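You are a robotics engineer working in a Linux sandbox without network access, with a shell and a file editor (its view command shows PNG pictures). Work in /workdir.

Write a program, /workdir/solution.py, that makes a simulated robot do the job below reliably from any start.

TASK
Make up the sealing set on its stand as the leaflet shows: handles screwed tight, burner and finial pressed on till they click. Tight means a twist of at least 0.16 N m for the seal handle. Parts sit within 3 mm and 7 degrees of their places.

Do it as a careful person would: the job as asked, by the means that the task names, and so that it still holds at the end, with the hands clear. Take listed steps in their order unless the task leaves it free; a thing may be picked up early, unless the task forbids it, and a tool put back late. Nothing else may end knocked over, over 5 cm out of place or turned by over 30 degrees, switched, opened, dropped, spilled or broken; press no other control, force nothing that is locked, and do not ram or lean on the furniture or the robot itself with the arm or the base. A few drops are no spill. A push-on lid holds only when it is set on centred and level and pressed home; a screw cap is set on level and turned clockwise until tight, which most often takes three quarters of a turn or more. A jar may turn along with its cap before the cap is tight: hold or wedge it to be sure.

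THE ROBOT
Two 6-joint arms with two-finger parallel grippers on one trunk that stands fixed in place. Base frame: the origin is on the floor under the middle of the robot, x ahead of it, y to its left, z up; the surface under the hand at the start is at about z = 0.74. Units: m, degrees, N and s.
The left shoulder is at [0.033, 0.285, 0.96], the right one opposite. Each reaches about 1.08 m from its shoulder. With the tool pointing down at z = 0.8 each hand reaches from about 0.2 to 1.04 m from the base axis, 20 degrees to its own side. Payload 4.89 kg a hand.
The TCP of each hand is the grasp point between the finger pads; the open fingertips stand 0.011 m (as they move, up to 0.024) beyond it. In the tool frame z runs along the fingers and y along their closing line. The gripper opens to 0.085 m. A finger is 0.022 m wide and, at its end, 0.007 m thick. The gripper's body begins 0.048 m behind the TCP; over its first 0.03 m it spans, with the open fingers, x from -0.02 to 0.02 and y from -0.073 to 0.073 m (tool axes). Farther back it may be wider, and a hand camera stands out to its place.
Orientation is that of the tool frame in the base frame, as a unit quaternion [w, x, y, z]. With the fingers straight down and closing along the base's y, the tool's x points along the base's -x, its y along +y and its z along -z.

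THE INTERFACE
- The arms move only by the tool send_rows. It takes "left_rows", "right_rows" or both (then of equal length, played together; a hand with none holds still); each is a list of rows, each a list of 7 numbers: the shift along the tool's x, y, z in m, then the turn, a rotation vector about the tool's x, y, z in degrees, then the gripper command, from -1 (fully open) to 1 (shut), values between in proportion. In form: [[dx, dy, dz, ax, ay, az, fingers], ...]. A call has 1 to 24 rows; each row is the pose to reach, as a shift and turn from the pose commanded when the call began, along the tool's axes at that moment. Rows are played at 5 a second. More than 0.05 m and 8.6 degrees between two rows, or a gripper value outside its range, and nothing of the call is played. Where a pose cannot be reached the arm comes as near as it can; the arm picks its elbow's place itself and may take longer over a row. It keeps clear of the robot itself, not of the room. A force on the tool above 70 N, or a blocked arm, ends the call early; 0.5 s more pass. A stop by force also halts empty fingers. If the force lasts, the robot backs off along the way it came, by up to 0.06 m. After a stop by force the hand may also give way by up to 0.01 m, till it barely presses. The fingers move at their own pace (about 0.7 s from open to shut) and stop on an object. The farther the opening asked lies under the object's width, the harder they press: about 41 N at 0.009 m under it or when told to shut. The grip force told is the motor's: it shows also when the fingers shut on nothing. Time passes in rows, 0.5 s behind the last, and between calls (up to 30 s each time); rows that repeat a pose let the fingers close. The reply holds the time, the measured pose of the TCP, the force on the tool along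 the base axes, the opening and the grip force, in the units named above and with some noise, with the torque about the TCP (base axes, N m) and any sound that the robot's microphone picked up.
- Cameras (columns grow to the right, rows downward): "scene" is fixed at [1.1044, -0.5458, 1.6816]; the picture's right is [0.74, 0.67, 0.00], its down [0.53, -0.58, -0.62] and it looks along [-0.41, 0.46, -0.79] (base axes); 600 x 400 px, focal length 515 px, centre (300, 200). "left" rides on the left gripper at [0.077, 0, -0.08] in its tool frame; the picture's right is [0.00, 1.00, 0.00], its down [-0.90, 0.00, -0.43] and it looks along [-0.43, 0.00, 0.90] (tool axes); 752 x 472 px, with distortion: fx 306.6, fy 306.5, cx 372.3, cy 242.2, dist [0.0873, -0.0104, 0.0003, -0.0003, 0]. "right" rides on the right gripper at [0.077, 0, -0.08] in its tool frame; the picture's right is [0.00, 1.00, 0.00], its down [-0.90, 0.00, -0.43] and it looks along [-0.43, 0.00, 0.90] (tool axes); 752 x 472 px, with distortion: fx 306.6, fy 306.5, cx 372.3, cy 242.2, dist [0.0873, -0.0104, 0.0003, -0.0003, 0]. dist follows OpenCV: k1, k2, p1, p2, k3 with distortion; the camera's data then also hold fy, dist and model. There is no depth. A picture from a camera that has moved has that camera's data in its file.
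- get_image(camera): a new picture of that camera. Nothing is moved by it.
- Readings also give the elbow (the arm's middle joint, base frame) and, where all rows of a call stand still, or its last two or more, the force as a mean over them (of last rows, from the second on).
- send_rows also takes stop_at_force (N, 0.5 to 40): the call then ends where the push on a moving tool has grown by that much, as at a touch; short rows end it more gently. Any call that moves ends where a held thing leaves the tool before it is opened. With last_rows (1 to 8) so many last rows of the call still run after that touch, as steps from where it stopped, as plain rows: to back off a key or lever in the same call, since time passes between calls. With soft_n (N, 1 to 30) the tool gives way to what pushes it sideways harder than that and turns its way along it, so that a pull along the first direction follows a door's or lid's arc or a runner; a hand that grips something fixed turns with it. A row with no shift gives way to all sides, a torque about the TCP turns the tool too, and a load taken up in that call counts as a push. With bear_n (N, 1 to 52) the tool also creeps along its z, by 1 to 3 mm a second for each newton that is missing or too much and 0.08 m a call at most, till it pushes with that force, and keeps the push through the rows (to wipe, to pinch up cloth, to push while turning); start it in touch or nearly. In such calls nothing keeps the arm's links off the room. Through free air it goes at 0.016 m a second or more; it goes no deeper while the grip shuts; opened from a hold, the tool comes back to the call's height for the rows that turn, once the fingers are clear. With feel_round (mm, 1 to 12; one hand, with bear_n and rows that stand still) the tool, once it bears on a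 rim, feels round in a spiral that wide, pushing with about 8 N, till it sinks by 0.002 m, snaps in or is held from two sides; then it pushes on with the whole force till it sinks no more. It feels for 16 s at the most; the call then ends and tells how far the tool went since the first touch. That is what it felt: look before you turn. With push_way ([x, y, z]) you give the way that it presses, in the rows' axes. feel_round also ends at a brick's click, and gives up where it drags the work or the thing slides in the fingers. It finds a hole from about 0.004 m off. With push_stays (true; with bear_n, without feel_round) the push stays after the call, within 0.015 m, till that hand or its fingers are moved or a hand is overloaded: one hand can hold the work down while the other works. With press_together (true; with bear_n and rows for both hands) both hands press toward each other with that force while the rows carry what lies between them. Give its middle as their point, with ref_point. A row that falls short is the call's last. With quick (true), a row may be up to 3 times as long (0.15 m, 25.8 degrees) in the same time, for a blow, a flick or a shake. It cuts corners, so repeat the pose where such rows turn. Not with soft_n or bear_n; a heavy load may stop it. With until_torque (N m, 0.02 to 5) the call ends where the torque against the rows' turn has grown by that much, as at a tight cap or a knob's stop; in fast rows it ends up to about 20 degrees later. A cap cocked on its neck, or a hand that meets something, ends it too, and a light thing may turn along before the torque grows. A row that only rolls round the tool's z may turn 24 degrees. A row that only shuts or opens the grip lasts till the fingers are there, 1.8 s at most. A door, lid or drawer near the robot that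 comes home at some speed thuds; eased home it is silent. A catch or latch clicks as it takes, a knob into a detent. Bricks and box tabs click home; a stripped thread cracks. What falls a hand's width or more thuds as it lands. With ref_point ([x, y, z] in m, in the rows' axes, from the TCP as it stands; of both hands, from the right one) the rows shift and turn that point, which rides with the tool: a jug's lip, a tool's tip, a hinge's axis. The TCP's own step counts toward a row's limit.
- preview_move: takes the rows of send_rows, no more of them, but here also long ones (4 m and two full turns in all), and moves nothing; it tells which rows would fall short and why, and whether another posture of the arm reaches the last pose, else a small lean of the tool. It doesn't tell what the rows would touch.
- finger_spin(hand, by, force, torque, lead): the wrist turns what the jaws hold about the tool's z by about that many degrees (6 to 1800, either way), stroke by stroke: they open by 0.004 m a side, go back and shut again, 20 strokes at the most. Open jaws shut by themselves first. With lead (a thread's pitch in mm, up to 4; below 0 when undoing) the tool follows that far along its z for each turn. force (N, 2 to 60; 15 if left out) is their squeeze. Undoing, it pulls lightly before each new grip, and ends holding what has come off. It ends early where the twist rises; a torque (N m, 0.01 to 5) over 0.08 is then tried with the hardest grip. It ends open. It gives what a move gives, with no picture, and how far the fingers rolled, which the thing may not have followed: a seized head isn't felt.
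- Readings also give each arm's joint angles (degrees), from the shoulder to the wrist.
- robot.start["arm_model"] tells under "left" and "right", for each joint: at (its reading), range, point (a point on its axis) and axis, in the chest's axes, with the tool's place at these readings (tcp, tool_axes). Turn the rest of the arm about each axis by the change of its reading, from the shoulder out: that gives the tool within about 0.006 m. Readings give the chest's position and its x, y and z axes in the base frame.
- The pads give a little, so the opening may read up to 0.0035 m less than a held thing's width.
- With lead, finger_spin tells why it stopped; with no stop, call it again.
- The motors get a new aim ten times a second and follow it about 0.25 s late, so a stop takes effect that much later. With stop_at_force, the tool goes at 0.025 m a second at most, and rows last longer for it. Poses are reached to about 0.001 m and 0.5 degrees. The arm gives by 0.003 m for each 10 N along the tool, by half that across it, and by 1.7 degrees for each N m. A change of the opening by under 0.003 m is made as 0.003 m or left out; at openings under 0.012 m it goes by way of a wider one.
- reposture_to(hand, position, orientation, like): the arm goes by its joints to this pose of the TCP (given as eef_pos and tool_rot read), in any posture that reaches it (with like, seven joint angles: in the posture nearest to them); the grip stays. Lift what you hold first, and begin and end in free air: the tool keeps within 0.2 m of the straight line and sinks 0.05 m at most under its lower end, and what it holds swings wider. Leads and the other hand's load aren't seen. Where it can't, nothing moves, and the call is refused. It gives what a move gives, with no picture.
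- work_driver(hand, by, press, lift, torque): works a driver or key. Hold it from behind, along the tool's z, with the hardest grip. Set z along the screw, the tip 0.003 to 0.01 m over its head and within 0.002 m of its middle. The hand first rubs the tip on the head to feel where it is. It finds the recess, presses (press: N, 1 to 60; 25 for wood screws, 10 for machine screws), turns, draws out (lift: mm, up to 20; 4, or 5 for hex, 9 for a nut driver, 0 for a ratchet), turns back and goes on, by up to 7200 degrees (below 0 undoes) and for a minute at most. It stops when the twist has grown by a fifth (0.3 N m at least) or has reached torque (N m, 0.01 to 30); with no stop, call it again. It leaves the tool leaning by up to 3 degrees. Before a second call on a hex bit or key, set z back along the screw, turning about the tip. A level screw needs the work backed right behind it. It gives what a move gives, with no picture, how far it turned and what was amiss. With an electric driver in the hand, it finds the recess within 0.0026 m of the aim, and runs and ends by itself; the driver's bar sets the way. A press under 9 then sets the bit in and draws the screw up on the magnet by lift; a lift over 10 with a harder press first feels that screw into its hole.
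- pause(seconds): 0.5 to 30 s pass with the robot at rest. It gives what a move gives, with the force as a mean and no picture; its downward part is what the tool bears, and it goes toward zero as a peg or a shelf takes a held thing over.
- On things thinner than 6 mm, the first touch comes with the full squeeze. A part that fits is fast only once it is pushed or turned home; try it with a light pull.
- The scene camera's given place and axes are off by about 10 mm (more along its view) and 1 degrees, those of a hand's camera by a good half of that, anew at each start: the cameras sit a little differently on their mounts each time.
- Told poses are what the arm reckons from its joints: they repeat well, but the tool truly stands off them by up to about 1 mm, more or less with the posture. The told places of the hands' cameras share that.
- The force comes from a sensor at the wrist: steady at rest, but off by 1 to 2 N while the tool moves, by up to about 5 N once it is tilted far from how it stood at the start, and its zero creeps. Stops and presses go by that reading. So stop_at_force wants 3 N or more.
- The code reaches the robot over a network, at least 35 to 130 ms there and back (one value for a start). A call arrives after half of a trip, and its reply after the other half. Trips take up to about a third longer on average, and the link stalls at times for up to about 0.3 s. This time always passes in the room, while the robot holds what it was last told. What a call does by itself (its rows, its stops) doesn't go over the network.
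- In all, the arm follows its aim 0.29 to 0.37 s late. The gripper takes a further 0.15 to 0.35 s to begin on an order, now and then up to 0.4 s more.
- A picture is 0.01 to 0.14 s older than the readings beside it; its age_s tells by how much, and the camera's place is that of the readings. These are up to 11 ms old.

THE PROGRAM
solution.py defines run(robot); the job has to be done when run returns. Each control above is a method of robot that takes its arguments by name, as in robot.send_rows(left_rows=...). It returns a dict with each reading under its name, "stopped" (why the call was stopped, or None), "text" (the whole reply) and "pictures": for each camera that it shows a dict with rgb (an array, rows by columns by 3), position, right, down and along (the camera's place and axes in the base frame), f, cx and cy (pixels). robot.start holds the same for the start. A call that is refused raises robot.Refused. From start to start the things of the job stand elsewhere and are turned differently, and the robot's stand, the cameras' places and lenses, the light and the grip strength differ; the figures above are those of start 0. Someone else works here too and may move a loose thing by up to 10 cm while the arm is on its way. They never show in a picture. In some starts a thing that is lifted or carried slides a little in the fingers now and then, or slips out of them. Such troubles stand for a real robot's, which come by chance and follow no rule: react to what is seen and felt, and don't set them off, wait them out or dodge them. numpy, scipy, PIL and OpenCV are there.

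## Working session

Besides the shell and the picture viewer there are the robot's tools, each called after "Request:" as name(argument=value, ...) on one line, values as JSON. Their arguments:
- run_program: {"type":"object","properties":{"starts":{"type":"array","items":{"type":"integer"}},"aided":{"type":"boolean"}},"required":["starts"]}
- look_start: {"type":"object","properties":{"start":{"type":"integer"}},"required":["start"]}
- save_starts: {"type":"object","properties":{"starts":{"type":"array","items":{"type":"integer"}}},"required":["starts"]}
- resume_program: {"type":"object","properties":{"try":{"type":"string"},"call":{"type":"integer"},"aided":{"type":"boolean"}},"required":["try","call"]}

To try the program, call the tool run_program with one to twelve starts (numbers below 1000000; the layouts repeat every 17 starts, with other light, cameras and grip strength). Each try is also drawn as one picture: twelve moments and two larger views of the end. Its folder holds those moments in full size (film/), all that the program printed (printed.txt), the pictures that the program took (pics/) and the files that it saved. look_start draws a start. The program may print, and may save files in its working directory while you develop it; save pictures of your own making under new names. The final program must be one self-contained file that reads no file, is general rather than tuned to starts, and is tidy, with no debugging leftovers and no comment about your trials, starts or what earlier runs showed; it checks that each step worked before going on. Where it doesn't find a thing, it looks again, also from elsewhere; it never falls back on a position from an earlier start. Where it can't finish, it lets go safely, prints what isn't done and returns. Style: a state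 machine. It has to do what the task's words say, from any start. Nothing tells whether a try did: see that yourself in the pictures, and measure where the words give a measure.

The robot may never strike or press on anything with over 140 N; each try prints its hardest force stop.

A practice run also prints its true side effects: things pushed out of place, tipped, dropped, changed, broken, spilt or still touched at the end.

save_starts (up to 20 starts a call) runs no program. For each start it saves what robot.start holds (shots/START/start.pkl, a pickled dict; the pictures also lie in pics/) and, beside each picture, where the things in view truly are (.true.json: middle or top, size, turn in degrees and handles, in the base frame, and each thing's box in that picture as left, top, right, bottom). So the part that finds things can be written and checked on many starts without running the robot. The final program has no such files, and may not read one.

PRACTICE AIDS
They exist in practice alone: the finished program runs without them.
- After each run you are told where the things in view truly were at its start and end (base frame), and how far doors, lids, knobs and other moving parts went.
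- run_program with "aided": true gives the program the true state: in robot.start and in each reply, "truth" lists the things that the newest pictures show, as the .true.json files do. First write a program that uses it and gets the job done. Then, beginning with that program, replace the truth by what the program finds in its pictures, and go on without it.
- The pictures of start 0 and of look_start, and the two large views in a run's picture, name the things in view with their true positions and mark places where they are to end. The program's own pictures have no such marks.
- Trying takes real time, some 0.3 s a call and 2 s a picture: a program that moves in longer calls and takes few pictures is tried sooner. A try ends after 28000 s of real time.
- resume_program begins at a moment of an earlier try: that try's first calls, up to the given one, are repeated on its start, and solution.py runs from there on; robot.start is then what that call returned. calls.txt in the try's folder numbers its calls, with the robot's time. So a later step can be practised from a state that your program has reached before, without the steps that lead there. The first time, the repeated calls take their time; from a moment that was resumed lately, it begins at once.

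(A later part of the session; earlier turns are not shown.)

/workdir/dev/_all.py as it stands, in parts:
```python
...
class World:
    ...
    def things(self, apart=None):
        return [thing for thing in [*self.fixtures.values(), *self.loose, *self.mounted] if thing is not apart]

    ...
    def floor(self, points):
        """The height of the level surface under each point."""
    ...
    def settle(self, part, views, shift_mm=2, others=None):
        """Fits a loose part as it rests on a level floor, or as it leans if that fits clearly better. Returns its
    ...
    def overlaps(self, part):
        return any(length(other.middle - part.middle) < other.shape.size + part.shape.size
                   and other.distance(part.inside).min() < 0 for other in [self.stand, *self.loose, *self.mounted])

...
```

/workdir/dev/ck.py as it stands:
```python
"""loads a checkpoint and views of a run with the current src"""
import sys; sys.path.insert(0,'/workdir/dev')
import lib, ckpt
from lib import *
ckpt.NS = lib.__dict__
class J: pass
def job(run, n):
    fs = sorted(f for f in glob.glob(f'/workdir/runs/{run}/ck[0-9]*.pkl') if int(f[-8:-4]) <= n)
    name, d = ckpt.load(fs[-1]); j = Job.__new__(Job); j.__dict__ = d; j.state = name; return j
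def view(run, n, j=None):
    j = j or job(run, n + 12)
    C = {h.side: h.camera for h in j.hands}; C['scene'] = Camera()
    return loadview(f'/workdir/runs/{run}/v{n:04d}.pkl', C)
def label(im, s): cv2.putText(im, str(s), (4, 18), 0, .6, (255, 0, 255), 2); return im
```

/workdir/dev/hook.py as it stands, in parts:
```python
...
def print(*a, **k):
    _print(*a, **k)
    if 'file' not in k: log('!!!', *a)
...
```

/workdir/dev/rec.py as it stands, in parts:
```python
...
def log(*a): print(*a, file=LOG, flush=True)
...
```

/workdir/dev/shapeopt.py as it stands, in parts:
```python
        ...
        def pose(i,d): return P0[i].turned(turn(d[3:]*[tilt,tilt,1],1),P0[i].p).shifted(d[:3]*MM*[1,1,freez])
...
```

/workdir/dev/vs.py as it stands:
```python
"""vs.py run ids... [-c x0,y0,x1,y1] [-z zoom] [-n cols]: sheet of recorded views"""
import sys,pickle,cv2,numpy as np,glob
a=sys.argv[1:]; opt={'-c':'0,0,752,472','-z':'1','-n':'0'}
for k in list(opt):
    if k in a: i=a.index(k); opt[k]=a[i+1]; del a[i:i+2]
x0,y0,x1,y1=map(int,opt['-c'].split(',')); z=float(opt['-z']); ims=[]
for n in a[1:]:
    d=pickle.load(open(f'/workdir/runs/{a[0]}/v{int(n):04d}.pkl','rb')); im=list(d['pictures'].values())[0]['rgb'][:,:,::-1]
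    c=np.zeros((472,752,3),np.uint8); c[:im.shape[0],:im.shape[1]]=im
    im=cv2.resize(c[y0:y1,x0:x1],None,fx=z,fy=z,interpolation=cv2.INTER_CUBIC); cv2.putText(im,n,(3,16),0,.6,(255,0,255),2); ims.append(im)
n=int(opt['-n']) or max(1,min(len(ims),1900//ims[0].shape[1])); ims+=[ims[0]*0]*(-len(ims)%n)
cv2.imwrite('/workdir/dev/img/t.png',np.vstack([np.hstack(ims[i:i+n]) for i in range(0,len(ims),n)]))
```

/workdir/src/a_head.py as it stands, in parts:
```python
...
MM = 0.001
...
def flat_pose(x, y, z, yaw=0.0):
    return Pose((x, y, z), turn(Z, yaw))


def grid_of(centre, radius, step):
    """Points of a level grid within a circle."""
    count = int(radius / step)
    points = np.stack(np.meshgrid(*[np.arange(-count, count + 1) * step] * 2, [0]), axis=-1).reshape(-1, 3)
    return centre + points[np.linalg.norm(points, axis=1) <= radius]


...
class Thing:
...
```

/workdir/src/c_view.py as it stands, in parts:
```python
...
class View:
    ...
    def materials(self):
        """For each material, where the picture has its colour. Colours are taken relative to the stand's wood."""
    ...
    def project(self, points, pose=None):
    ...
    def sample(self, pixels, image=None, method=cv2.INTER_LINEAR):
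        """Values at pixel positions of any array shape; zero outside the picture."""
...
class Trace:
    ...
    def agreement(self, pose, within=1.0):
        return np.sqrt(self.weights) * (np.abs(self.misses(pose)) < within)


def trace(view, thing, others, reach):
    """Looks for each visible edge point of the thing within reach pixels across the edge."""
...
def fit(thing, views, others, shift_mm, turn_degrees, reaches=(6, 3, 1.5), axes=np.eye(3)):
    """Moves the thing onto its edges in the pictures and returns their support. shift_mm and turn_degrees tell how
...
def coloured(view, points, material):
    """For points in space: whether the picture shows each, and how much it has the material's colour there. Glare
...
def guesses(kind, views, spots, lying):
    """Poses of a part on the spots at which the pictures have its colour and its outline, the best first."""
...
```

```bash
cd /workdir && cat src/c_view.py
```

```text
# ---------------------------------------------------------------- the gripper

OPEN = 0.085
CAMERA_AXES = np.array([[0, 1, 0], [-0.9028, 0, -0.4301], [-0.4301, 0, 0.9028]]).T


def fingertip(opening):
    """How far the fingertips stand beyond the TCP at this opening."""
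    return np.sqrt(0.0575 ** 2 - (opening / 2 - 0.0057) ** 2) - 0.033


class Gripper:
    """The hand at one opening, as convex prisms: a span along x and an outline in (y, distance behind the TCP)."""

    def __init__(self, opening):
        pad, tip = opening / 2 / MM, -fingertip(opening) / MM
        elbow, top = max(pad + 34, 68), 72 + opening / MM / 4
        fingers = [(11, [(pad, tip), (pad + 7.3, tip), (pad + 7.3, tip + 38), (pad, tip + 38)]),
                   (11.5, [(pad + 7, tip + 6), (pad + 13.5, tip + 6), (pad + 34, tip + 45), (pad + 7, tip + 45)]),
                   (14, [(pad + 1, tip + 38), (pad + 31, tip + 38), (pad + 35, tip + 47), (elbow, top),
                         (pad + 1, top)]),
                   (20, [(pad + 1, tip + 60), (pad + 22, tip + 60), (45, 90), (10, 90)])]
        prisms = [((-x, x), np.multiply(outline, (side, 1))[::side]) for x, outline in fingers for side in (-1, 1)]
        self.finger_count = len(prisms)
        blocks = [((-21, 21), 30, 47, 80), ((-41, 41), 45, 94, 130), ((-58, -20), 18, 80, 127),
                  ((-30, 30), elbow + 4, top - 4, 100), ((30, 103), 21, 80, 130)]
        prisms += [(x, np.array([(-y, near), (y, near), (y, far), (-y, far)])) for x, y, near, far in blocks]
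        planes, self.hulls = [], []
        for (left, right), outline in prisms:
            normals = unit(np.roll(outline, -1, 0) - outline)[:, ::-1] * [1, -1]
            planes.append([(-1, 0, 0, left), (1, 0, 0, -right),
                           *((0, n[0], -n[1], -n @ corner) for n, corner in zip(normals, outline))])
            self.hulls.append(np.array([(x, y, -behind) for x in (left, right) for y, behind in outline]) * MM)
        self.planes = (np.vstack(planes) * [1, 1, 1, MM]).astype(np.float32)
        self.firsts = np.cumsum([0] + [len(each) for each in planes[:-1]])
        self.corners = np.vstack(self.hulls)

    def distance(self, points):
        """The least distance of any of the points (tool frame) from the hand."""
        if not len(points):
            return np.inf
        beyond = self.planes[:, :3] @ points.T.astype(np.float32) + self.planes[:, 3:]
        return float(min(part.max(axis=0).min() for part in np.split(beyond, self.firsts[1:])))


@cache
def gripper_at(half_millimetres):
    return Gripper(half_millimetres * MM / 2)


def gripper(opening):
    return gripper_at(round(2 * opening / MM))


# ---------------------------------------------------------------- pictures

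class Camera:
    """What a camera's pictures share: its error of place (mm) and turn (degrees), and the stand's colour in them."""

    def __init__(self, in_tool=None):
        self.in_tool, self.mount, self.wood = in_tool, np.zeros(6), np.array([220.0, 188, 138])


class View:
    def __init__(self, picture, camera, opening=OPEN):
        self.image, self.camera, self.opening = picture['rgb'], camera, opening
        axes = np.c_[picture['right'], picture['down'], picture['along']]
        self.told = Pose(picture['position'], Rotation.from_matrix(axes).as_matrix())
        self.focal = np.array([picture['f'], picture.get('fy', picture['f'])])
        self.centre = np.array([picture['cx'], picture['cy']]) - 0.5
        self.distortion = picture.get('dist', np.zeros(5))
        self.tool = None if camera.in_tool is None else self.told @ camera.in_tool.inverse()
        self.carried = []
        self.update()

    def mounted(self, mount):
        return self.told @ Pose(mount[:3] * MM, turn(mount[3:], 1))

    def update(self):
        """Takes over the camera's present mount error, and masks the hand."""
        self.pose = self.mounted(self.camera.mount)
        self.free = np.ones(self.image.shape[:2], np.uint8)
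        if self.tool is not None:
            hand = gripper(self.opening)
            for hull in hand.hulls[:hand.finger_count + 1]:
                self.fill(self.free, self.tool.out(hull), 0)
        self.free = cv2.erode(self.free, np.ones((9, 9), np.uint8), borderValue=0)

    @cached_property
    def rgb(self):
        return self.image.astype(np.float32)

    @cached_property
    def materials(self):
        """For each material, where the picture has its colour. Colours are taken relative to the stand's wood."""
        smooth = cv2.GaussianBlur(self.rgb, (0, 0), 0.8) + 10
        red, green, blue = np.log(smooth / (self.camera.wood + 10)).transpose(2, 0, 1).astype(np.float32)
        warm, cool = red - green, blue - green
        contrast = cv2.morphologyEx(green, cv2.MORPH_GRADIENT, np.ones((11, 11), np.uint8))
        masks = {'red': (warm > 0.35) & (cool > -0.3 * warm),
                 'copper': (warm > 0.27) & (cool < -0.25 * warm) & (cool > -1.5 * warm),
                 'brass': (cool < -0.36) & (warm < 0.28) & (warm > -0.15),
                 'green': (warm < -0.13) & (cool < 0.05),
                 'blue': (cool > 0.27) & (red < -0.4),
                 'dark wood': (red < -0.7) & (np.abs(warm) < 0.2) & (np.abs(cool - 0.07) < 0.2),
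                 'steel': (warm < 0.04) & (np.abs(cool - 0.21) < 0.15) & (contrast > 0.22)}
        return {name: mask.astype(np.uint8) * 255 for name, mask in masks.items()}

    @cached_property
    def grain(self):
        """The direction of the edge at each pixel as a doubled angle, of length 1 where the edge is clear."""
        light = np.log(cv2.GaussianBlur(self.rgb, (0, 0), 1.0) + 40)
        gx, gy = (cv2.Sobel(light, cv2.CV_32F, *way, scale=1 / 8) for way in ((1, 0), (0, 1)))
        doubled = np.dstack([(gx * gx - gy * gy).mean(axis=2), (2 * gx * gy).mean(axis=2)])
        return doubled / ((gx * gx + gy * gy).mean(axis=2, keepdims=True) + 0.015 ** 2) * self.free[..., None]

    def project(self, points, pose=None):
        local = (pose or self.pose).into(points)
        depth = np.maximum(local[..., 2], 1e-4)
        x, y = np.clip(local[..., 0] / depth, -2, 2), np.clip(local[..., 1] / depth, -1.4, 1.4)
        k1, k2, p1, p2, k3 = self.distortion
        r2 = x * x + y * y
        gain = 1 + r2 * (k1 + r2 * (k2 + r2 * k3))
        bent = [x * gain + 2 * p1 * x * y + p2 * (r2 + 2 * x * x), y * gain + p1 * (r2 + 2 * y * y) + 2 * p2 * x * y]
        return np.stack(bent, axis=-1) * self.focal + self.centre

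    def fill(self, image, points, value):
        corners = np.round(self.project(points) * 16).astype(np.int32)
        cv2.fillConvexPoly(image, cv2.convexHull(corners), value, shift=4)

    def sample(self, pixels, image=None, method=cv2.INTER_LINEAR):
        """Values at pixel positions of any array shape; zero outside the picture."""
        image = self.rgb if image is None else image
        flat = pixels.reshape(-1, 2)
        padded = np.zeros((len(flat) // 1024 + 1, 1024, 2), np.float32)
        padded.reshape(-1, 2)[:len(flat)] = flat
        values = cv2.remap(image, padded, None, method).reshape(-1, *image.shape[2:])
        return values[:len(flat)].reshape(pixels.shape[:-1] + image.shape[2:])

    def shows(self, pixels):
        return self.sample(pixels, self.free, cv2.INTER_NEAREST) > 0

    def visible(self, thing, points, others):
        """Which of a thing's points neither the fingers, the thing itself nor other things hide."""
        pixels = self.project(points)
        if thing in self.carried:
            seen = ((pixels > 4) & (pixels < np.subtract(self.image.shape[1::-1], 5))).all(axis=1)
        else:
            seen = self.shows(pixels)
        eye = self.pose.p
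        seen &= ~thing.hides(points, eye, -0.3 * MM)
        for other in self.before(thing, others):
            seen &= ~other.hides(points + unit(eye - points) * 2 * MM, eye, 0.8 * MM)
        return seen

    def before(self, thing, others):
        """The things that may stand between the camera and a thing."""
        eye, way = self.pose.p, thing.middle - self.pose.p
        return [other for other in [*others, *self.carried] if other is not thing
                and length(other.middle - eye - way * np.clip((other.middle - eye) @ way / (way @ way), 0, 1))
                < other.shape.size + thing.shape.size]


@dataclass
class Trace:
    """Edge points of a model and where a picture shows them, along their normals."""
    view: View
    points: np.ndarray
    normals: np.ndarray
    found: np.ndarray
    weights: np.ndarray

    def misses(self, pose, camera=None):
        return ((self.view.project(pose.out(self.points), camera) - self.found) * self.normals).sum(axis=1)

    def agreement(self, pose, within=1.0):
        return np.sqrt(self.weights) * (np.abs(self.misses(pose)) < within)


def trace(view, thing, others, reach):
    """Looks for each visible edge point of the thing within reach pixels across the edge."""
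    points, tangents, is_rim = thing.edges(view.pose.p)
    seen = view.visible(thing, points, others)
    points, tangents, is_rim = points[seen], tangents[seen], is_rim[seen]
    pixels = view.project(points)
    along = view.project(points + 0.1 * MM * tangents) - pixels
    normals = unit(along)[:, ::-1] * [-1, 1]
    offsets = np.arange(-reach - 1.5, reach + 1.6, 0.5)
    across = pixels[:, None] + offsets[:, None] * normals[:, None]
    strips = [view.sample(across + side * unit(along)[:, None], method=cv2.INTER_CUBIC) for side in (-1, 0, 1)]
    profile = sum(strips) / 3
    change = (profile[:, 2:] - profile[:, :-2]) * 100 / (profile[:, 1:-1].mean(axis=2, keepdims=True) + 40)
    slope = np.where(is_rim[:, None], change.mean(axis=2), np.sqrt((change ** 2).mean(axis=2)))
    before, here, after = slope[:, :-2], slope[:, 1:-1], slope[:, 2:]
    offsets = offsets[2:-2]
    peaks = np.where((here >= before) & (here > after), np.maximum(here, 0), 0)
    best = np.argmax(np.sqrt(peaks) * np.exp(-0.5 * (offsets / reach) ** 2), axis=1)
    before, here, after, peak = (values[np.arange(len(best)), best] for values in (before, here, after, peaks))
    shift = offsets[best] + np.clip(0.25 * (before - after) / np.minimum(before - 2 * here + after, -1e-6), -0.3, 0.3)
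    weights = np.clip((peak - 1.2) / 3, 0, 1)
    return Trace(view, thing.pose.into(points), normals, pixels + shift[:, None] * normals, weights)


def support(traces, pose, within=1.0):
    """The share of the visible edge points that the pictures bear out, and their number."""
    agree = np.concatenate([t.agreement(pose, within) for t in traces])
    return float(agree.sum() / max(len(agree), 1)), len(agree)


def fit(thing, views, others, shift_mm, turn_degrees, reaches=(6, 3, 1.5), axes=np.eye(3)):
    """Moves the thing onto its edges in the pictures and returns their support. shift_mm and turn_degrees tell how
    uncertain its pose is along and about each of the axes."""
    first, pivot = thing.pose, thing.middle
    scales = np.r_[np.multiply(shift_mm, MM), turn_degrees]
    free = np.flatnonzero(scales)
    change = np.zeros(6)

    def posed(values):
        amounts = values * scales
        return first.turned(turn(axes @ amounts[3:], 1), pivot).shifted(axes @ amounts[:3])

    for reach in reaches:
        traces = [trace(view, thing, others, reach) for view in views]
        traces = [t for t in traces if len(t.points)]
        if not traces:
            return 0.0, 0

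        def misses(values):
            pose = posed(values)
            return np.concatenate([t.misses(pose) for t in traces])

        now = misses(change)
        slopes = np.stack([(misses(change + 1e-3 * np.eye(6)[k]) - now) * 1e3 for k in free], axis=1)
        trust = np.concatenate([t.weights for t in traces])
        step = np.zeros(len(free))
        for width in np.geomspace(reach, max(reach / 4, 0.4), 6):
            weighted = slopes.T * trust / (1 + ((now + slopes @ step) / width) ** 2) ** 2
            step = -np.linalg.solve(weighted @ slopes + np.eye(len(free)), weighted @ now + change[free])
        change[free] += step
        thing.pose = posed(change)
    return support(traces, thing.pose)


def calibrate(stand, views):
    """Finds the stand's pose and a camera's mount error together, from several of its pictures."""
    camera = views[0].camera
    start = np.r_[stand.pose.p[:2] / MM, TABLE_Z / MM, bearing(stand.pose.R[:, 0]), np.zeros(6)]
    spread = np.array([30, 30, 0.02, 10, 8, 8, 10, 1, 1, 1])
    traces = []
    for view in views:
        single = stand.at(stand.pose)
        match(single, [view], 30 * MM, 6)
        share, count = fit(single, [view], [], (20, 20, 20), (1.5, 1.5, 5), (8, 5, 3, 2))
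        if share > 0.6 and count > 100:
            traces.append(trace(view, single, [], 2))
    if len(traces) < 3:
        return False

    def misses(values, width):
        pose = flat_pose(*values[:3] * MM, values[3])
        return np.concatenate([t.misses(pose, t.view.mounted(values[4:])) * t.weights for t in traces]
                              + [(values - start) / spread * width])

    best = start
    for width, reach in ((1.0, 2.5), (0.3, 1.5), (0.3, 1.5)):
        best = least_squares(misses, best, args=(width,), loss='soft_l1', f_scale=width, x_scale=spread).x
        camera.mount, stand.pose = best[4:], flat_pose(*best[:3] * MM, best[3])
        for view in views:
            view.update()
        traces = [trace(view, stand, [], reach) for view in views]
    bare = stand.pose.out(np.array(list(itertools.product(range(-120, 60, 10), (-20, -5, 10), [28]))) * MM)
    colours = [view.sample(pixels[view.shows(pixels)]) for view in views for pixels in [view.project(bare)]]
    camera.wood = np.median(np.vstack(colours), axis=0)
    return support(traces, stand.pose, 0.6)[0] > 0.6


def align(view, stand):
    """Corrects the pose of the fixed camera by where it shows the stand."""
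    seen = stand.at(stand.pose)
    match(seen, [view], 0.06, 6)
    if fit(seen, [view], [], (15, 15, 15), (1, 1, 1), (4, 3, 2, 1.5))[0] > 0.4:
        view.pose = stand.pose @ seen.pose.inverse() @ view.pose


@cache
def pattern(kind, cell):
    """The stand's brightness or a tray's orange rim as seen from above, and the height of that pattern."""
    half_x, half_y = SHAPES[kind].high[:2] / MM
    x, y = np.meshgrid(*(np.arange(-count, count + 1) * cell / MM
                         for count in np.round((np.array([half_x, half_y]) + 10) * MM / cell)))
    inset = np.minimum(half_x - np.abs(x), half_y - np.abs(y))
    if kind != 'stand':
        return np.exp(-0.5 * ((inset - 3) / 3.5) ** 2).astype(np.float32), 11 * MM
    light = np.where(inset > 0, 1, 0.55)
    for holes, half in ((SOCKETS, 13.5), (BATON_HOLES, 6.6)):
        for hole_x, hole_y in holes:
            light[(np.abs(x - hole_x) < half) & (np.abs(y - hole_y) < half)] = 0
    light[np.hypot(x - WELL[0], y - WELL[1]) < 22.6] = 0.1
    return light.astype(np.float32), STAND_HEIGHT


def from_above(view, kind, grid, cell):
    """What pattern() stands for, at the points of a level grid, and which of them the picture shows."""
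    pixels = view.project(grid)
    shown = view.shows(pixels)
    red, _, blue = np.log(view.sample(pixels, cv2.GaussianBlur(view.rgb, (0, 0), 0.8)) + 30).transpose(2, 0, 1)
    if kind == 'stand':
        return blue, shown
    width = 2 * int(9 * MM / cell) + 1
    return np.minimum(cv2.morphologyEx(red - blue, cv2.MORPH_TOPHAT, np.ones((width, width), np.uint8)), 0.25), shown


def match(thing, views, within, degrees, cell=3 * MM):
    """Moves the stand or a tray to where its pattern best matches the pictures, near its present pose. Returns how
    well it does."""
    template, height = pattern(thing.kind, cell)
    rows, columns = template.shape
    margin = int(within / cell)
    half = int(np.hypot(rows, columns) / 2 + 1.42 * margin) + 2
    grid = np.stack(np.meshgrid(*[np.arange(-half, half + 1) * cell] * 2, [height]), axis=-1)[:, :, 0]
    values, shown = map(np.array, zip(*(from_above(view, thing.kind, thing.pose.out(grid), cell) for view in views)))
    if not shown.any():
        return 0.0
    above = ((values * shown).sum(axis=0) / np.maximum(shown.sum(axis=0), 1)).astype(np.float32)
    above[~shown.any(axis=0)] = np.percentile(values[shown], 70)
    size = np.array([columns, rows]) + 2 * margin
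    best = (-1.0, thing.pose)
    for yaw in np.arange(-degrees, degrees + 0.1, 3):
        R = turn(Z, yaw)
        warp = np.c_[R[:2, :2], half - R[:2, :2] @ (size - 1) / 2]
        turned = cv2.warpAffine(above, warp, size, flags=cv2.INTER_LINEAR | cv2.WARP_INVERSE_MAP)
        _, score, _, spot = cv2.minMaxLoc(cv2.matchTemplate(turned, template, cv2.TM_CCOEFF_NORMED))
        if score > best[0]:
            best = score, thing.pose @ Pose(R @ np.r_[np.subtract(spot, margin) * cell, 0], R)
    thing.pose = best[1]
    return best[0]


def match_leaflet(leaflet, views, within, degrees):
    """Moves the leaflet to where the pictures are brightest just inside its border and darkest just outside."""
    points, tangents = (each[::3] for each in leaflet.shape.rims[0][:2])
    inside, outside = (points + gap * MM * np.cross(Z, tangents) for gap in (-7, 7))
    shifts = grid_of(np.zeros(3), within, 6 * MM)[:, None]
    best = (-np.inf, leaflet.pose)
    for yaw in np.arange(-degrees, degrees + 0.1, 2):
        pose = leaflet.pose.turned(turn(Z, yaw), leaflet.pose.p)
        score = 0
        for view in views:
            light = np.log(cv2.GaussianBlur(view.rgb[..., 2], (0, 0), 1.5) + 30)
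            pixels = [view.project(pose.out(border) + shifts) for border in (inside, outside)]
            step = np.clip(view.sample(pixels[0], light) - view.sample(pixels[1], light), -0.25, 0.25)
            score = score + (step * view.shows(pixels[0]) * view.shows(pixels[1])).sum(axis=1)
        if score.max() > best[0]:
            best = score.max(), pose.shifted(shifts[score.argmax(), 0])
    leaflet.pose = best[1]


@cache
def resting_poses(kind, lying):
    """The ways in which a part can stand (or else lie) on the plane z = 0, with its middle over the origin."""
    shape = SHAPES[kind]
    poses = []
    for tilt in shape.tilts[1:] if lying else (0,):
        if tilt % 180:
            yaws = np.arange(0, 180 if shape.reversible else 360, 180 / round(shape.size / MM * 0.7))
        else:
            yaws = np.arange(0, 90, 10) if shape.square else (0,)
        for yaw in yaws:
            R = turn(Z, yaw) @ turn(Y, tilt)
            poses.append(Pose(-(R @ shape.middle) * [1, 1, 0] - (shape.skin @ R[2]).min() * Z, R))
    return poses


def coloured(view, points, material):
    """For points in space: whether the picture shows each, and how much it has the material's colour there. Glare
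    hides the colour of brass and copper."""
    pixels = view.project(points)
    shown, colour = view.shows(pixels), view.sample(pixels, view.materials[material]) / 255
    if material in ('brass', 'copper'):
        shown &= (colour > 0.5) | (view.sample(pixels)[..., 0] < 245)
    return shown, colour * shown


def guesses(kind, views, spots, lying):
    """Poses of a part on the spots at which the pictures have its colour and its outline, the best first."""
    shape, poses, found = SHAPES[kind], resting_poses(kind, lying), []

    def with_colour(among, points, share):
        shown, colour = np.sum([coloured(view, among[:, None] + points, shape.material) for view in views], axis=0)
        return among[colour.sum(axis=1) > share * np.maximum(shown.sum(axis=1), len(points))]

    heights = {round(pose.out(shape.middle)[2], 3) for pose in poses}
    spots = with_colour(spots, np.outer(list(heights), Z), 0.15)
    for pose in poses:
        likely = with_colour(spots, pose.out(np.outer([0.25, 0.5, 0.75], Z * shape.height)), 0.5)
        tiles = np.floor(likely / (40 * MM)) @ [1e6, 1e3, 1]
        for tile in np.unique(tiles):
            near = likely[tiles == tile]
            thing = Thing(kind, pose.shifted(near.mean(axis=0)))
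            score, count = 0, 0
            for view in views:
                if view.shows(view.project(thing.middle)):
                    points, tangents, _ = (each[::2] for each in thing.edges(view.pose.p))
                    dx, dy = unit(view.project(points + 0.1 * MM * tangents) - view.project(points)).T
                    grain = view.sample(view.project(points + (near - near.mean(axis=0))[:, None]), view.grain)
                    score = score + (grain * np.c_[dy * dy - dx * dx, -2 * dx * dy]).sum(axis=2).mean(axis=1)
                    count += 1
            if count and score.max() > 0.2 * count:
                found.append((score.max() / (count + 0.3), thing.at(pose.shifted(near[score.argmax()]))))
    found.sort(key=lambda entry: -entry[0])
    return found


def likeness(thing, views, others):
    """How well the pictures bear out a part's edges, those of its ends in particular, and its colour: from 0 to 1, or
    None if they hide it."""
    inner, found = thing.inside, []
    for view in views:
        edges = trace(view, thing, others, 1.5)
        shown, colour = coloured(view, inner, thing.shape.material)
        for other in view.before(thing, others):
            shown &= ~other.hides(inner, view.pose.p, MM)
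        if len(edges.points) > 0.3 * len(thing.edges(view.pose.p)[0]) and shown.mean() > 0.2:
            along = unit(view.project(thing.middle + MM * thing.axis) - view.project(thing.middle))
            agree = edges.agreement(thing.pose)
            found.append((agree, agree[np.abs(edges.normals @ along) > 0.7], colour[shown]))
    if not found:
        return None
    agree, ends, colour = (np.concatenate(each) for each in zip(*found))
    return float(min(agree.mean(), (ends.sum() + 2 * agree.mean()) / (len(ends) + 2)) * min(colour.mean() / 0.7, 1))


def fit_held(part, held, view, others, slack, tilts):
    """The part's pose in the tool's frame as the picture shows it. It may have slid down by up to slack and turned
    between the pads by about one of the tilts; it is taken to have done so only if that fits clearly better."""
    view.carried = [part]
    first, axes, pads = view.tool @ held, view.tool.R, view.tool.out(Z * (fingertip(view.opening) - 10 * MM))
    fits = []
    for slide, degrees in itertools.product(range(-4, int(slack / MM) + 8, 4), tilts):
        part.pose = first.turned(turn(axes[:, 1], degrees), pads).shifted(-Z * slide * MM)
        share, count = fit(part, [view], others, (0.2, 0.5, 2), (0.3, 3 if degrees else 0.3, 0.7 * part.shape.square),
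                           (5, 2.5, 1.5), axes)
        fits.append((share * (count > 20) - 0.1 * bool(slide or degrees) - 0.003 * abs(degrees), part.pose))
    part.pose = max(fits, key=lambda entry: entry[0])[1]
    return view.tool.inverse() @ part.pose
```

```bash
cd /workdir && cat src/b_shapes.py; sed -n 485,497p runs/016_start27/log.txt | cut -c1-140; python dev/vs.py 016_start27 272 274 276 -c 176,60,576,400 -z 1.55
```

```text
# ---------------------------------------------------------------- the things (mm)

SOCKETS = [(-98, 45), (-36, 45), (26, 45)]
WELL = (94, 43)
BATON_HOLES = [(-100, -50), (-58, -50), (-16, -50), (26, -50)]
SPINDLE = (88, -42)
LEAFLET_LEAN = 30
TRAYS = {'left': 'lamp tray', 'right': 'seal tray'}
FLOORS = {'lamp tray': TRAY_FLOOR, 'seal tray': TRAY_FLOOR, 'stand': STAND_HEIGHT}


def tray(half_x, half_y, *fittings):
    walls = [Box((-half_x, half_x), (side * half_y, side * (half_y - 4)), (5, 13)) for side in (-1, 1)]
    walls += [Box((side * half_x, side * (half_x - 4)), (-half_y, half_y), (5, 13)) for side in (-1, 1)]
    return Shape(*walls, *fittings, outlined=False,
                 rims=[square_rim(0, 0, 13, half_x - 4.2, half_y - 4.2, 6),
                       square_rim(0, 0, 13, half_x - 0.3, half_y - 0.3, 6, dark_inside=False)])


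def spool(colour):
    return Part(colour, Lathe((21.3, 0), (21.3, 17)), rims=[bore(4.2), bore(4.2, 17)],
                grips=[(0, 17, 42, 0)], reversible=True)


def baton(colour):
    return Part(colour, Box((-5.9, 5.9), (-5.9, 5.9), (0, 90)), step=2 * MM,
                grips=[(35, 90, 12, 0)], square=True, reversible=True)


SHAPES = {
    'stand': Shape(Box((-130, 130), (-85, 85), (0, 28)), Lathe((3.5, 28), (3.5, 74), at=SPINDLE), outlined=False,
                   rims=[square_rim(0, 0, 28, 130, 85, 6, dark_inside=False), round_rim(*WELL, 28, 22.6, 2.5),
                         *(square_rim(x, y, 28, 13.5, 13.5, 2.5) for x, y in SOCKETS),
                         *(square_rim(x, y, 28, 6.6, 6.6) for x, y in BATON_HOLES)]),
    'lamp tray': tray(120, 105, Box((-97.5, -68.5), (-85, 85), (5, 19))),
    'seal tray': tray(110, 100, *(Lathe((3, 5), (3, 17), at=(-68, y)) for y in (-60, 0, 60))),
    'leaflet': Shape(Box((-213, 213), (0, 300), (-3, 0)), outlined=False,
                     rims=[square_rim(0, 150, 0, 213, 150, 8, dark_inside=False)]),
    'die': Part('brass', Box((-12.7, 12.7), (-12.7, 12.7), (0, 26)), Lathe((3.8, 26), (3.8, 48), (3.2, 49)),
                grips=[(0, 26, 26, 0), (27, 48, 7.6, 4)], square=True),
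    'ferrule': Part('steel', Lathe((10.45, 0), (10.45, 12)), rims=[bore(4.2), bore(4.2, 12)],
                    grips=[(0, 12, 21, 0)], reversible=True),
    'handle': Part('dark wood', Lathe((10, 0), (9.9, 16.5), (7.3, 26.6), (13.45, 39.6), (13.5, 61.5), (6.9, 68)),
                   grips=[(40, 61, 27.7, 0), (0, 16, 20, 3)], work=(45, 27.7), tilts=(0, 86, 180)),
    'lamp': Part('copper', Lathe((21.5, 0), (21.5, 33.4), (7.4, 40), (7.4, 48.5)),
                 grips=[(0, 33, 43.7, 0), (40, 48.5, 15, 3)]),
    'burner': Part('brass', Lathe((12.5, 0), (12.5, 14.2), (5.8, 14.3), (5.8, 21.7), (2.3, 23.7), (2.3, 28.4)),
                   rims=[bore(7.6)], grips=[(0, 14, 26, 0), (14.5, 22, 12, 1)], work=(15.5, 12), tilts=(0, 90, 125)),
    'snuffer': Part('steel', Lathe((9.3, 0), (9.3, 21.6), (5.6, 24.7), (1, 26)), rims=[bore(6.6)],
                    grips=[(0, 21.5, 18.8, 0)], tilts=(0, 90, 180)),
    'green spool': spool('green'),
    'red spool': spool('red'),
    'finial': Part('brass', Lathe((8.7, 0), (8.7, 15.5), (5.2, 17.3), (1, 18)), rims=[bore(3.8)],
                   grips=[(0, 15, 17.6, 0)], work=(21, 0), tilts=(0, 90, 180)),
    'red baton': baton('red'),
    'green baton': baton('green'),
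    'blue baton': baton('blue'),
}


@dataclass
class Step:
    """A part's place on the stand: its axis, and the height of its underside where it first meets the opening or pin
    (entry), where it comes to rest when set on, and where it is home. on is the step of the part that carries it;
    part is the part once it is set on."""
    name: str
    kind: str
    place: tuple
    entry: float
    rest: float
    home: float
    on: object = None
    part: Thing = None
    done: bool = False

    @property
    def depth(self):
        return (self.entry - self.rest) * MM


def leaflet_steps():
    dies = [Step(f'die {k}', 'die', place, 28, 14, 14) for k, place in enumerate(SOCKETS, 1)]
    ferrules = [Step(f'ferrule {k}', 'ferrule', die.place, 63, 40, 40, die) for k, die in enumerate(dies, 1)]
    handles = [Step(f'handle {k}', 'handle', die.place, 63, 59.5, 52, die) for k, die in enumerate(dies, 1)]
    lamp = Step('lamp', 'lamp', WELL, 28, 14, 14)
    burner = Step('burner', 'burner', WELL, 63, 56, 54, lamp)
    colours = ('red', 'red', 'green', 'blue')
    return [*dies, *ferrules, *handles, lamp, burner, Step('snuffer', 'snuffer', WELL, 82, 68, 68, burner),
            Step('green spool', 'green spool', SPINDLE, 74, 28, 28),
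            Step('red spool', 'red spool', SPINDLE, 74, 45, 45),
            Step('finial', 'finial', SPINDLE, 74, 66, 64.5),
            *(Step(f'baton {k} ({colour})', f'{colour} baton', place, 28, 14, 14)
              for k, (colour, place) in enumerate(zip(colours, BATON_HOLES), 1))]
#275 t=592.4 send_r l 9 q p=[717.7 188.4 958. ] F=[-0.7, 1.0, -1.0] T=[-0.13, -0.11, -0.01] w=85.1/0.1
#276 picture left
   find_tray 0.1s: lamp tray True [718.06 195.23 740.  ] tilt 0.0 az 0 yaw -8.1
   settle 0.1s: green spool like 0.98 d=[-0.11  0.1   0.  ] tilt 0
   settle 0.0s: red spool like 0.99 d=[-0.12  0.04  0.  ] tilt 0
   settle 0.0s: finial like 0.83 d=[-0.02  0.1   0.  ] tilt 0
   settle 0.0s: red baton like 0.95 d=[-0.09  0.04  0.  ] tilt 0
   settle 0.0s: green baton like 0.93 d=[-0.08  0.06  0.  ] tilt 0
   settle 0.0s: red baton like 0.89 d=[-0.5  -0.07  0.  ] tilt 0
   settle 0.0s: blue baton like 0.93 d=[ 0.48 -0.02  0.  ] tilt 0
   settle 0.0s: snuffer like 0.63 d=[-0.02  0.03  0.  ] tilt 0
   search 1.1s missing {'burner': 1}
#277 t=597.0 send_r l 11 q p=[ 360.   600.  1129.7] F=[-0.7, 1.1, -0.5] T=[-0.14, -0.09, -0.01] w=85.1/0.0
```

```bash
cd /workdir && cat > dev/t2.py <<'EOF'
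from ck import *
run='016_start27'
j=job(run,275); w=j.world
vs=[view(run,n,j) for n in (272,274,276)]
print(vs[0].camera.wood)
c=w.fixtures['lamp tray'].pose.p
spots=grid_of(c,0.26,2*MM); spots[:,2]=w.floor(spots)
for s,p in guesses('burner',vs,spots,False)[:6]:
    l=w.settle(p,vs); print(round(s,2),l,p.pose.p*1000,w.overlaps(p))
b=Thing('burner',flat_pose(.705,.193,.745)); fit(b,vs,w.things(),(8,8,0),(0,0,0),(12,6,3,1.5)); print(b.pose.p)
ims=[]
for v in vs:
    t=trace(v,b,w.things(),1.5); sh,col=coloured(v,b.inside,'brass'); print(t.agreement(b.pose).mean(),sh.mean(),col[sh].mean())
    x,y=v.project(b.middle).astype(int)
    a=v.image[y-40:y+40,x-40:x+40,::-1]; m=cv2.cvtColor(v.materials['brass'][y-40:y+40,x-40:x+40],cv2.COLOR_GRAY2BGR)
    ims.append(cv2.resize(np.vstack([a,m]),None,fx=5,fy=5,interpolation=cv2.INTER_NEAREST))
    px=v.sample(v.project(b.inside)); l=np.log((px+10)/(v.camera.wood+10)); print(np.percentile(np.c_[px,l[:,0]-l[:,1],l[:,2]-l[:,1]],[10,50,90],axis=0))
cv2.imwrite('/workdir/dev/img/t.png',np.hstack(ims))
EOF
cd dev && python t2.py
```

```text
[254.81 248.97 179.62]
0.4 0.27794354328450105 [810.78 320.7  740.  ] True
0.29 0.1904656541351971 [674.14 200.1  745.  ] False
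0.24 0.18550249898021853 [812.71 319.34 740.  ] True
0.19 0.27917804215944064 [680.45 198.96 745.  ] False
[0.7  0.2  0.74]
0.13349943 0.09433962264150944 0.0
[[246.13 211.99 156.61  -0.01   0.04]
 [254.51 235.31 180.77   0.05   0.06]
 [255.   251.66 198.05   0.12   0.08]]
0.087620296 0.018867924528301886 0.0
[[254.08 238.27 181.79  -0.02   0.05]
 [255.   254.47 203.75  -0.02   0.1 ]
 [255.   255.   213.09   0.04   0.14]]
0.16925946 0.09433962264150944 0.009411764705882352
[[251.55 212.66 152.68  -0.02  -0.  ]
 [254.72 242.72 187.54   0.02   0.06]
 [255.   255.   203.61   0.14   0.1 ]]
```

```bash
cd /workdir/dev && sed -i 's/flat_pose(.705,.193,.745)/flat_pose(.678,.199,.745)/' t2.py && python t2.py
```

```text
[254.81 248.97 179.62]
0.4 0.27794354328450105 [810.78 320.7  740.  ] True
0.29 0.1904656541351971 [674.14 200.1  745.  ] False
0.24 0.18550249898021853 [812.71 319.34 740.  ] True
0.19 0.27917804215944064 [680.45 198.96 745.  ] False
[0.68 0.21 0.74]
0.9275865 0.8490566037735849 0.2317211328976035
[[151.07 102.16  27.89   0.05  -0.84]
 [206.7  147.62  46.81   0.28  -0.68]
 [253.13 236.68 186.11   0.34   0.08]]
0.897307 0.8679245283018868 0.38030690537084394
[[171.25 120.28  37.93   0.02  -0.72]
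 [200.81 147.38  51.97   0.27  -0.66]
 [253.22 243.08 186.15   0.34   0.06]]
0.8579051 0.9245283018867925 0.18951580632252898
[[152.36 102.47  27.59   0.17  -0.82]
 [197.06 141.77  44.67   0.31  -0.68]
 [243.43 190.76 110.53   0.35  -0.12]]
```

```bash
cd /workdir && grep -h "calibrate" runs/01[456]_*/log.txt | sed -E 's/.*wood //' | paste - - | paste <(ls -d runs/01[456]_*) - ; cat dev/lib.py | head -60; grep -n "picture" runs/016_start27/log.txt | head -20 | tr '\n' ' '
```

```text
runs/014_start0	[224.57 195.89 146.55]	[231.77 203.48 155.29]
runs/014_start1	[213.85 184.66 136.19]	[228.88 198.62 150.58]
runs/014_start12	[233.82 202.48 147.43]	[234.57 191.28 134.99]
runs/014_start14	[200.98 170.61 128.25]	[241.26 210.56 160.05]
runs/015_start13	[244.4  200.98 146.6 ]	[191.95 159.72 114.19]
runs/015_start15	[245.37 212.16 156.41]	[227.97 193.44 140.75]
runs/015_start2	[249.   204.93 135.7 ]	[218.76 188.49 130.46]
runs/015_start3	[254.78 225.38 174.7 ]	[253.   227.25 183.8 ]
runs/015_start5	[214.5  186.96 140.92]	[201.68 176.84 130.74]
runs/015_start7	[235.74 207.29 157.26]	[254.93 224.84 165.93]
runs/015_start8	[253.26 189.76 129.65]	[208.53 190.54 147.71]
runs/015_start9	[238.59 181.42 125.08]	[203.15 175.34 129.55]
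runs/016_start21	[222.33 169.97 117.69]	[204.99 177.31 131.47]
runs/016_start23	[236.75 180.67 126.25]	[203.95 176.26 130.58]
runs/016_start27	[209.65 176.43 126.5 ]	[250.51 214.65 152.06]
runs/016_start32	[239.59 206.76 141.05]	[251.49 212.52 150.62]
	[235.65 206.98 150.81]	[254.29 226.81 169.18]
	[247.94 219.95 161.42]	[254.81 248.97 179.62]
	[239.76 204.62 150.5 ]	[228.   198.55 151.4 ]
"""dev helper: loads src/*.py into one namespace"""
import glob,pickle,json,os,time,sys
exec(compile(''.join(open(f).read() for f in sorted(glob.glob('/workdir/src/*.py'))),'/workdir/dev/_all.py','exec'))
open('/workdir/dev/_all.py','w').write(''.join(open(f).read() for f in sorted(glob.glob('/workdir/src/*.py'))))
np.set_printoptions(precision=2,suppress=True,linewidth=200)
def cameras(c=None):
    C={'scene':Camera(),'left':Camera(CAMERA_IN_TOOL['left']),'right':Camera(CAMERA_IN_TOOL['right'])}
    for k in (c or {}): C[k].mount,C[k].wood=c[k]
    return C
def loadview(f,C):
    d=pickle.load(open(f,'rb')); c=list(d['pictures'])[0]
    v=View(d['pictures'][c],C[c],d['last'].get(c+'_grip_width',OPEN)); v.name=f; v.side=c; v.last=d['last']; return v
def truth(s):
    T={}
    for c in ['scene','left','right']:
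        for t in json.load(open(f'/workdir/shots/{s}/pics/000_{c}.true.json'))['things']: T[(t['name'],tuple(t['centre']))]=t
    return list(T.values())
def overlay(view,things,centre=None,half=60,zoom=5,others=(),mask=False):
    im=view.rgb[:,:,::-1].astype(np.uint8).copy()
    if mask:
        im[cv2.morphologyEx(view.free,cv2.MORPH_GRADIENT,np.ones((2,2),np.uint8))>0]=(255,0,255)
    if centre is None: o=np.zeros(2); sz=np.array(im.shape[1::-1])
    else: o=np.round(view.project(centre))-half; sz=np.array([2*half]*2)
    M=np.array([[zoom,0,(-o[0]+.5)*zoom-.5],[0,zoom,(-o[1]+.5)*zoom-.5]],float)
    im=cv2.warpAffine(im,M,tuple(int(a) for a in sz*zoom),flags=cv2.INTER_CUBIC)
    for t in things:
        P,_,_=t.edges(view.pose.p); P=P[view.visible(t,P,others)]
        for u in view.project(P)@M[:,:2].T+M[:,2]: cv2.circle(im,tuple(int(a) for a in np.round(u)),1 if zoom>2 else 0,(255,255,0) if 'green' not in t.kind else (255,0,255),-1)
    return im
def sheet(ims,n,f='/workdir/dev/img/t.png'):
    ims=list(ims); ims+=[np.zeros_like(ims[0])]*(-len(ims)%n)
    cv2.imwrite(f,np.vstack([np.hstack(ims[i:i+n]) for i in range(0,len(ims),n)]))
6:#5 picture right 10:#7 picture right 12:#9 picture right 14:#11 picture right 16:#13 picture right 18:#14 picture scene 20:#16 picture right 22:#18 picture right 24:#20 picture right 29:#23 picture left 32:#25 picture left 34:#27 picture left 36:#29 picture left 38:#31 picture left 40:#32 picture scene 42:#34 picture left 44:#36 picture left 46:#38 picture left 73:#41 picture right 87:#47 picture right 
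```

```bash
cd /workdir && python dev/vs.py 016_start27 25 27 31 34 -z 1.2 -n 2
```

```text
(no output)
```

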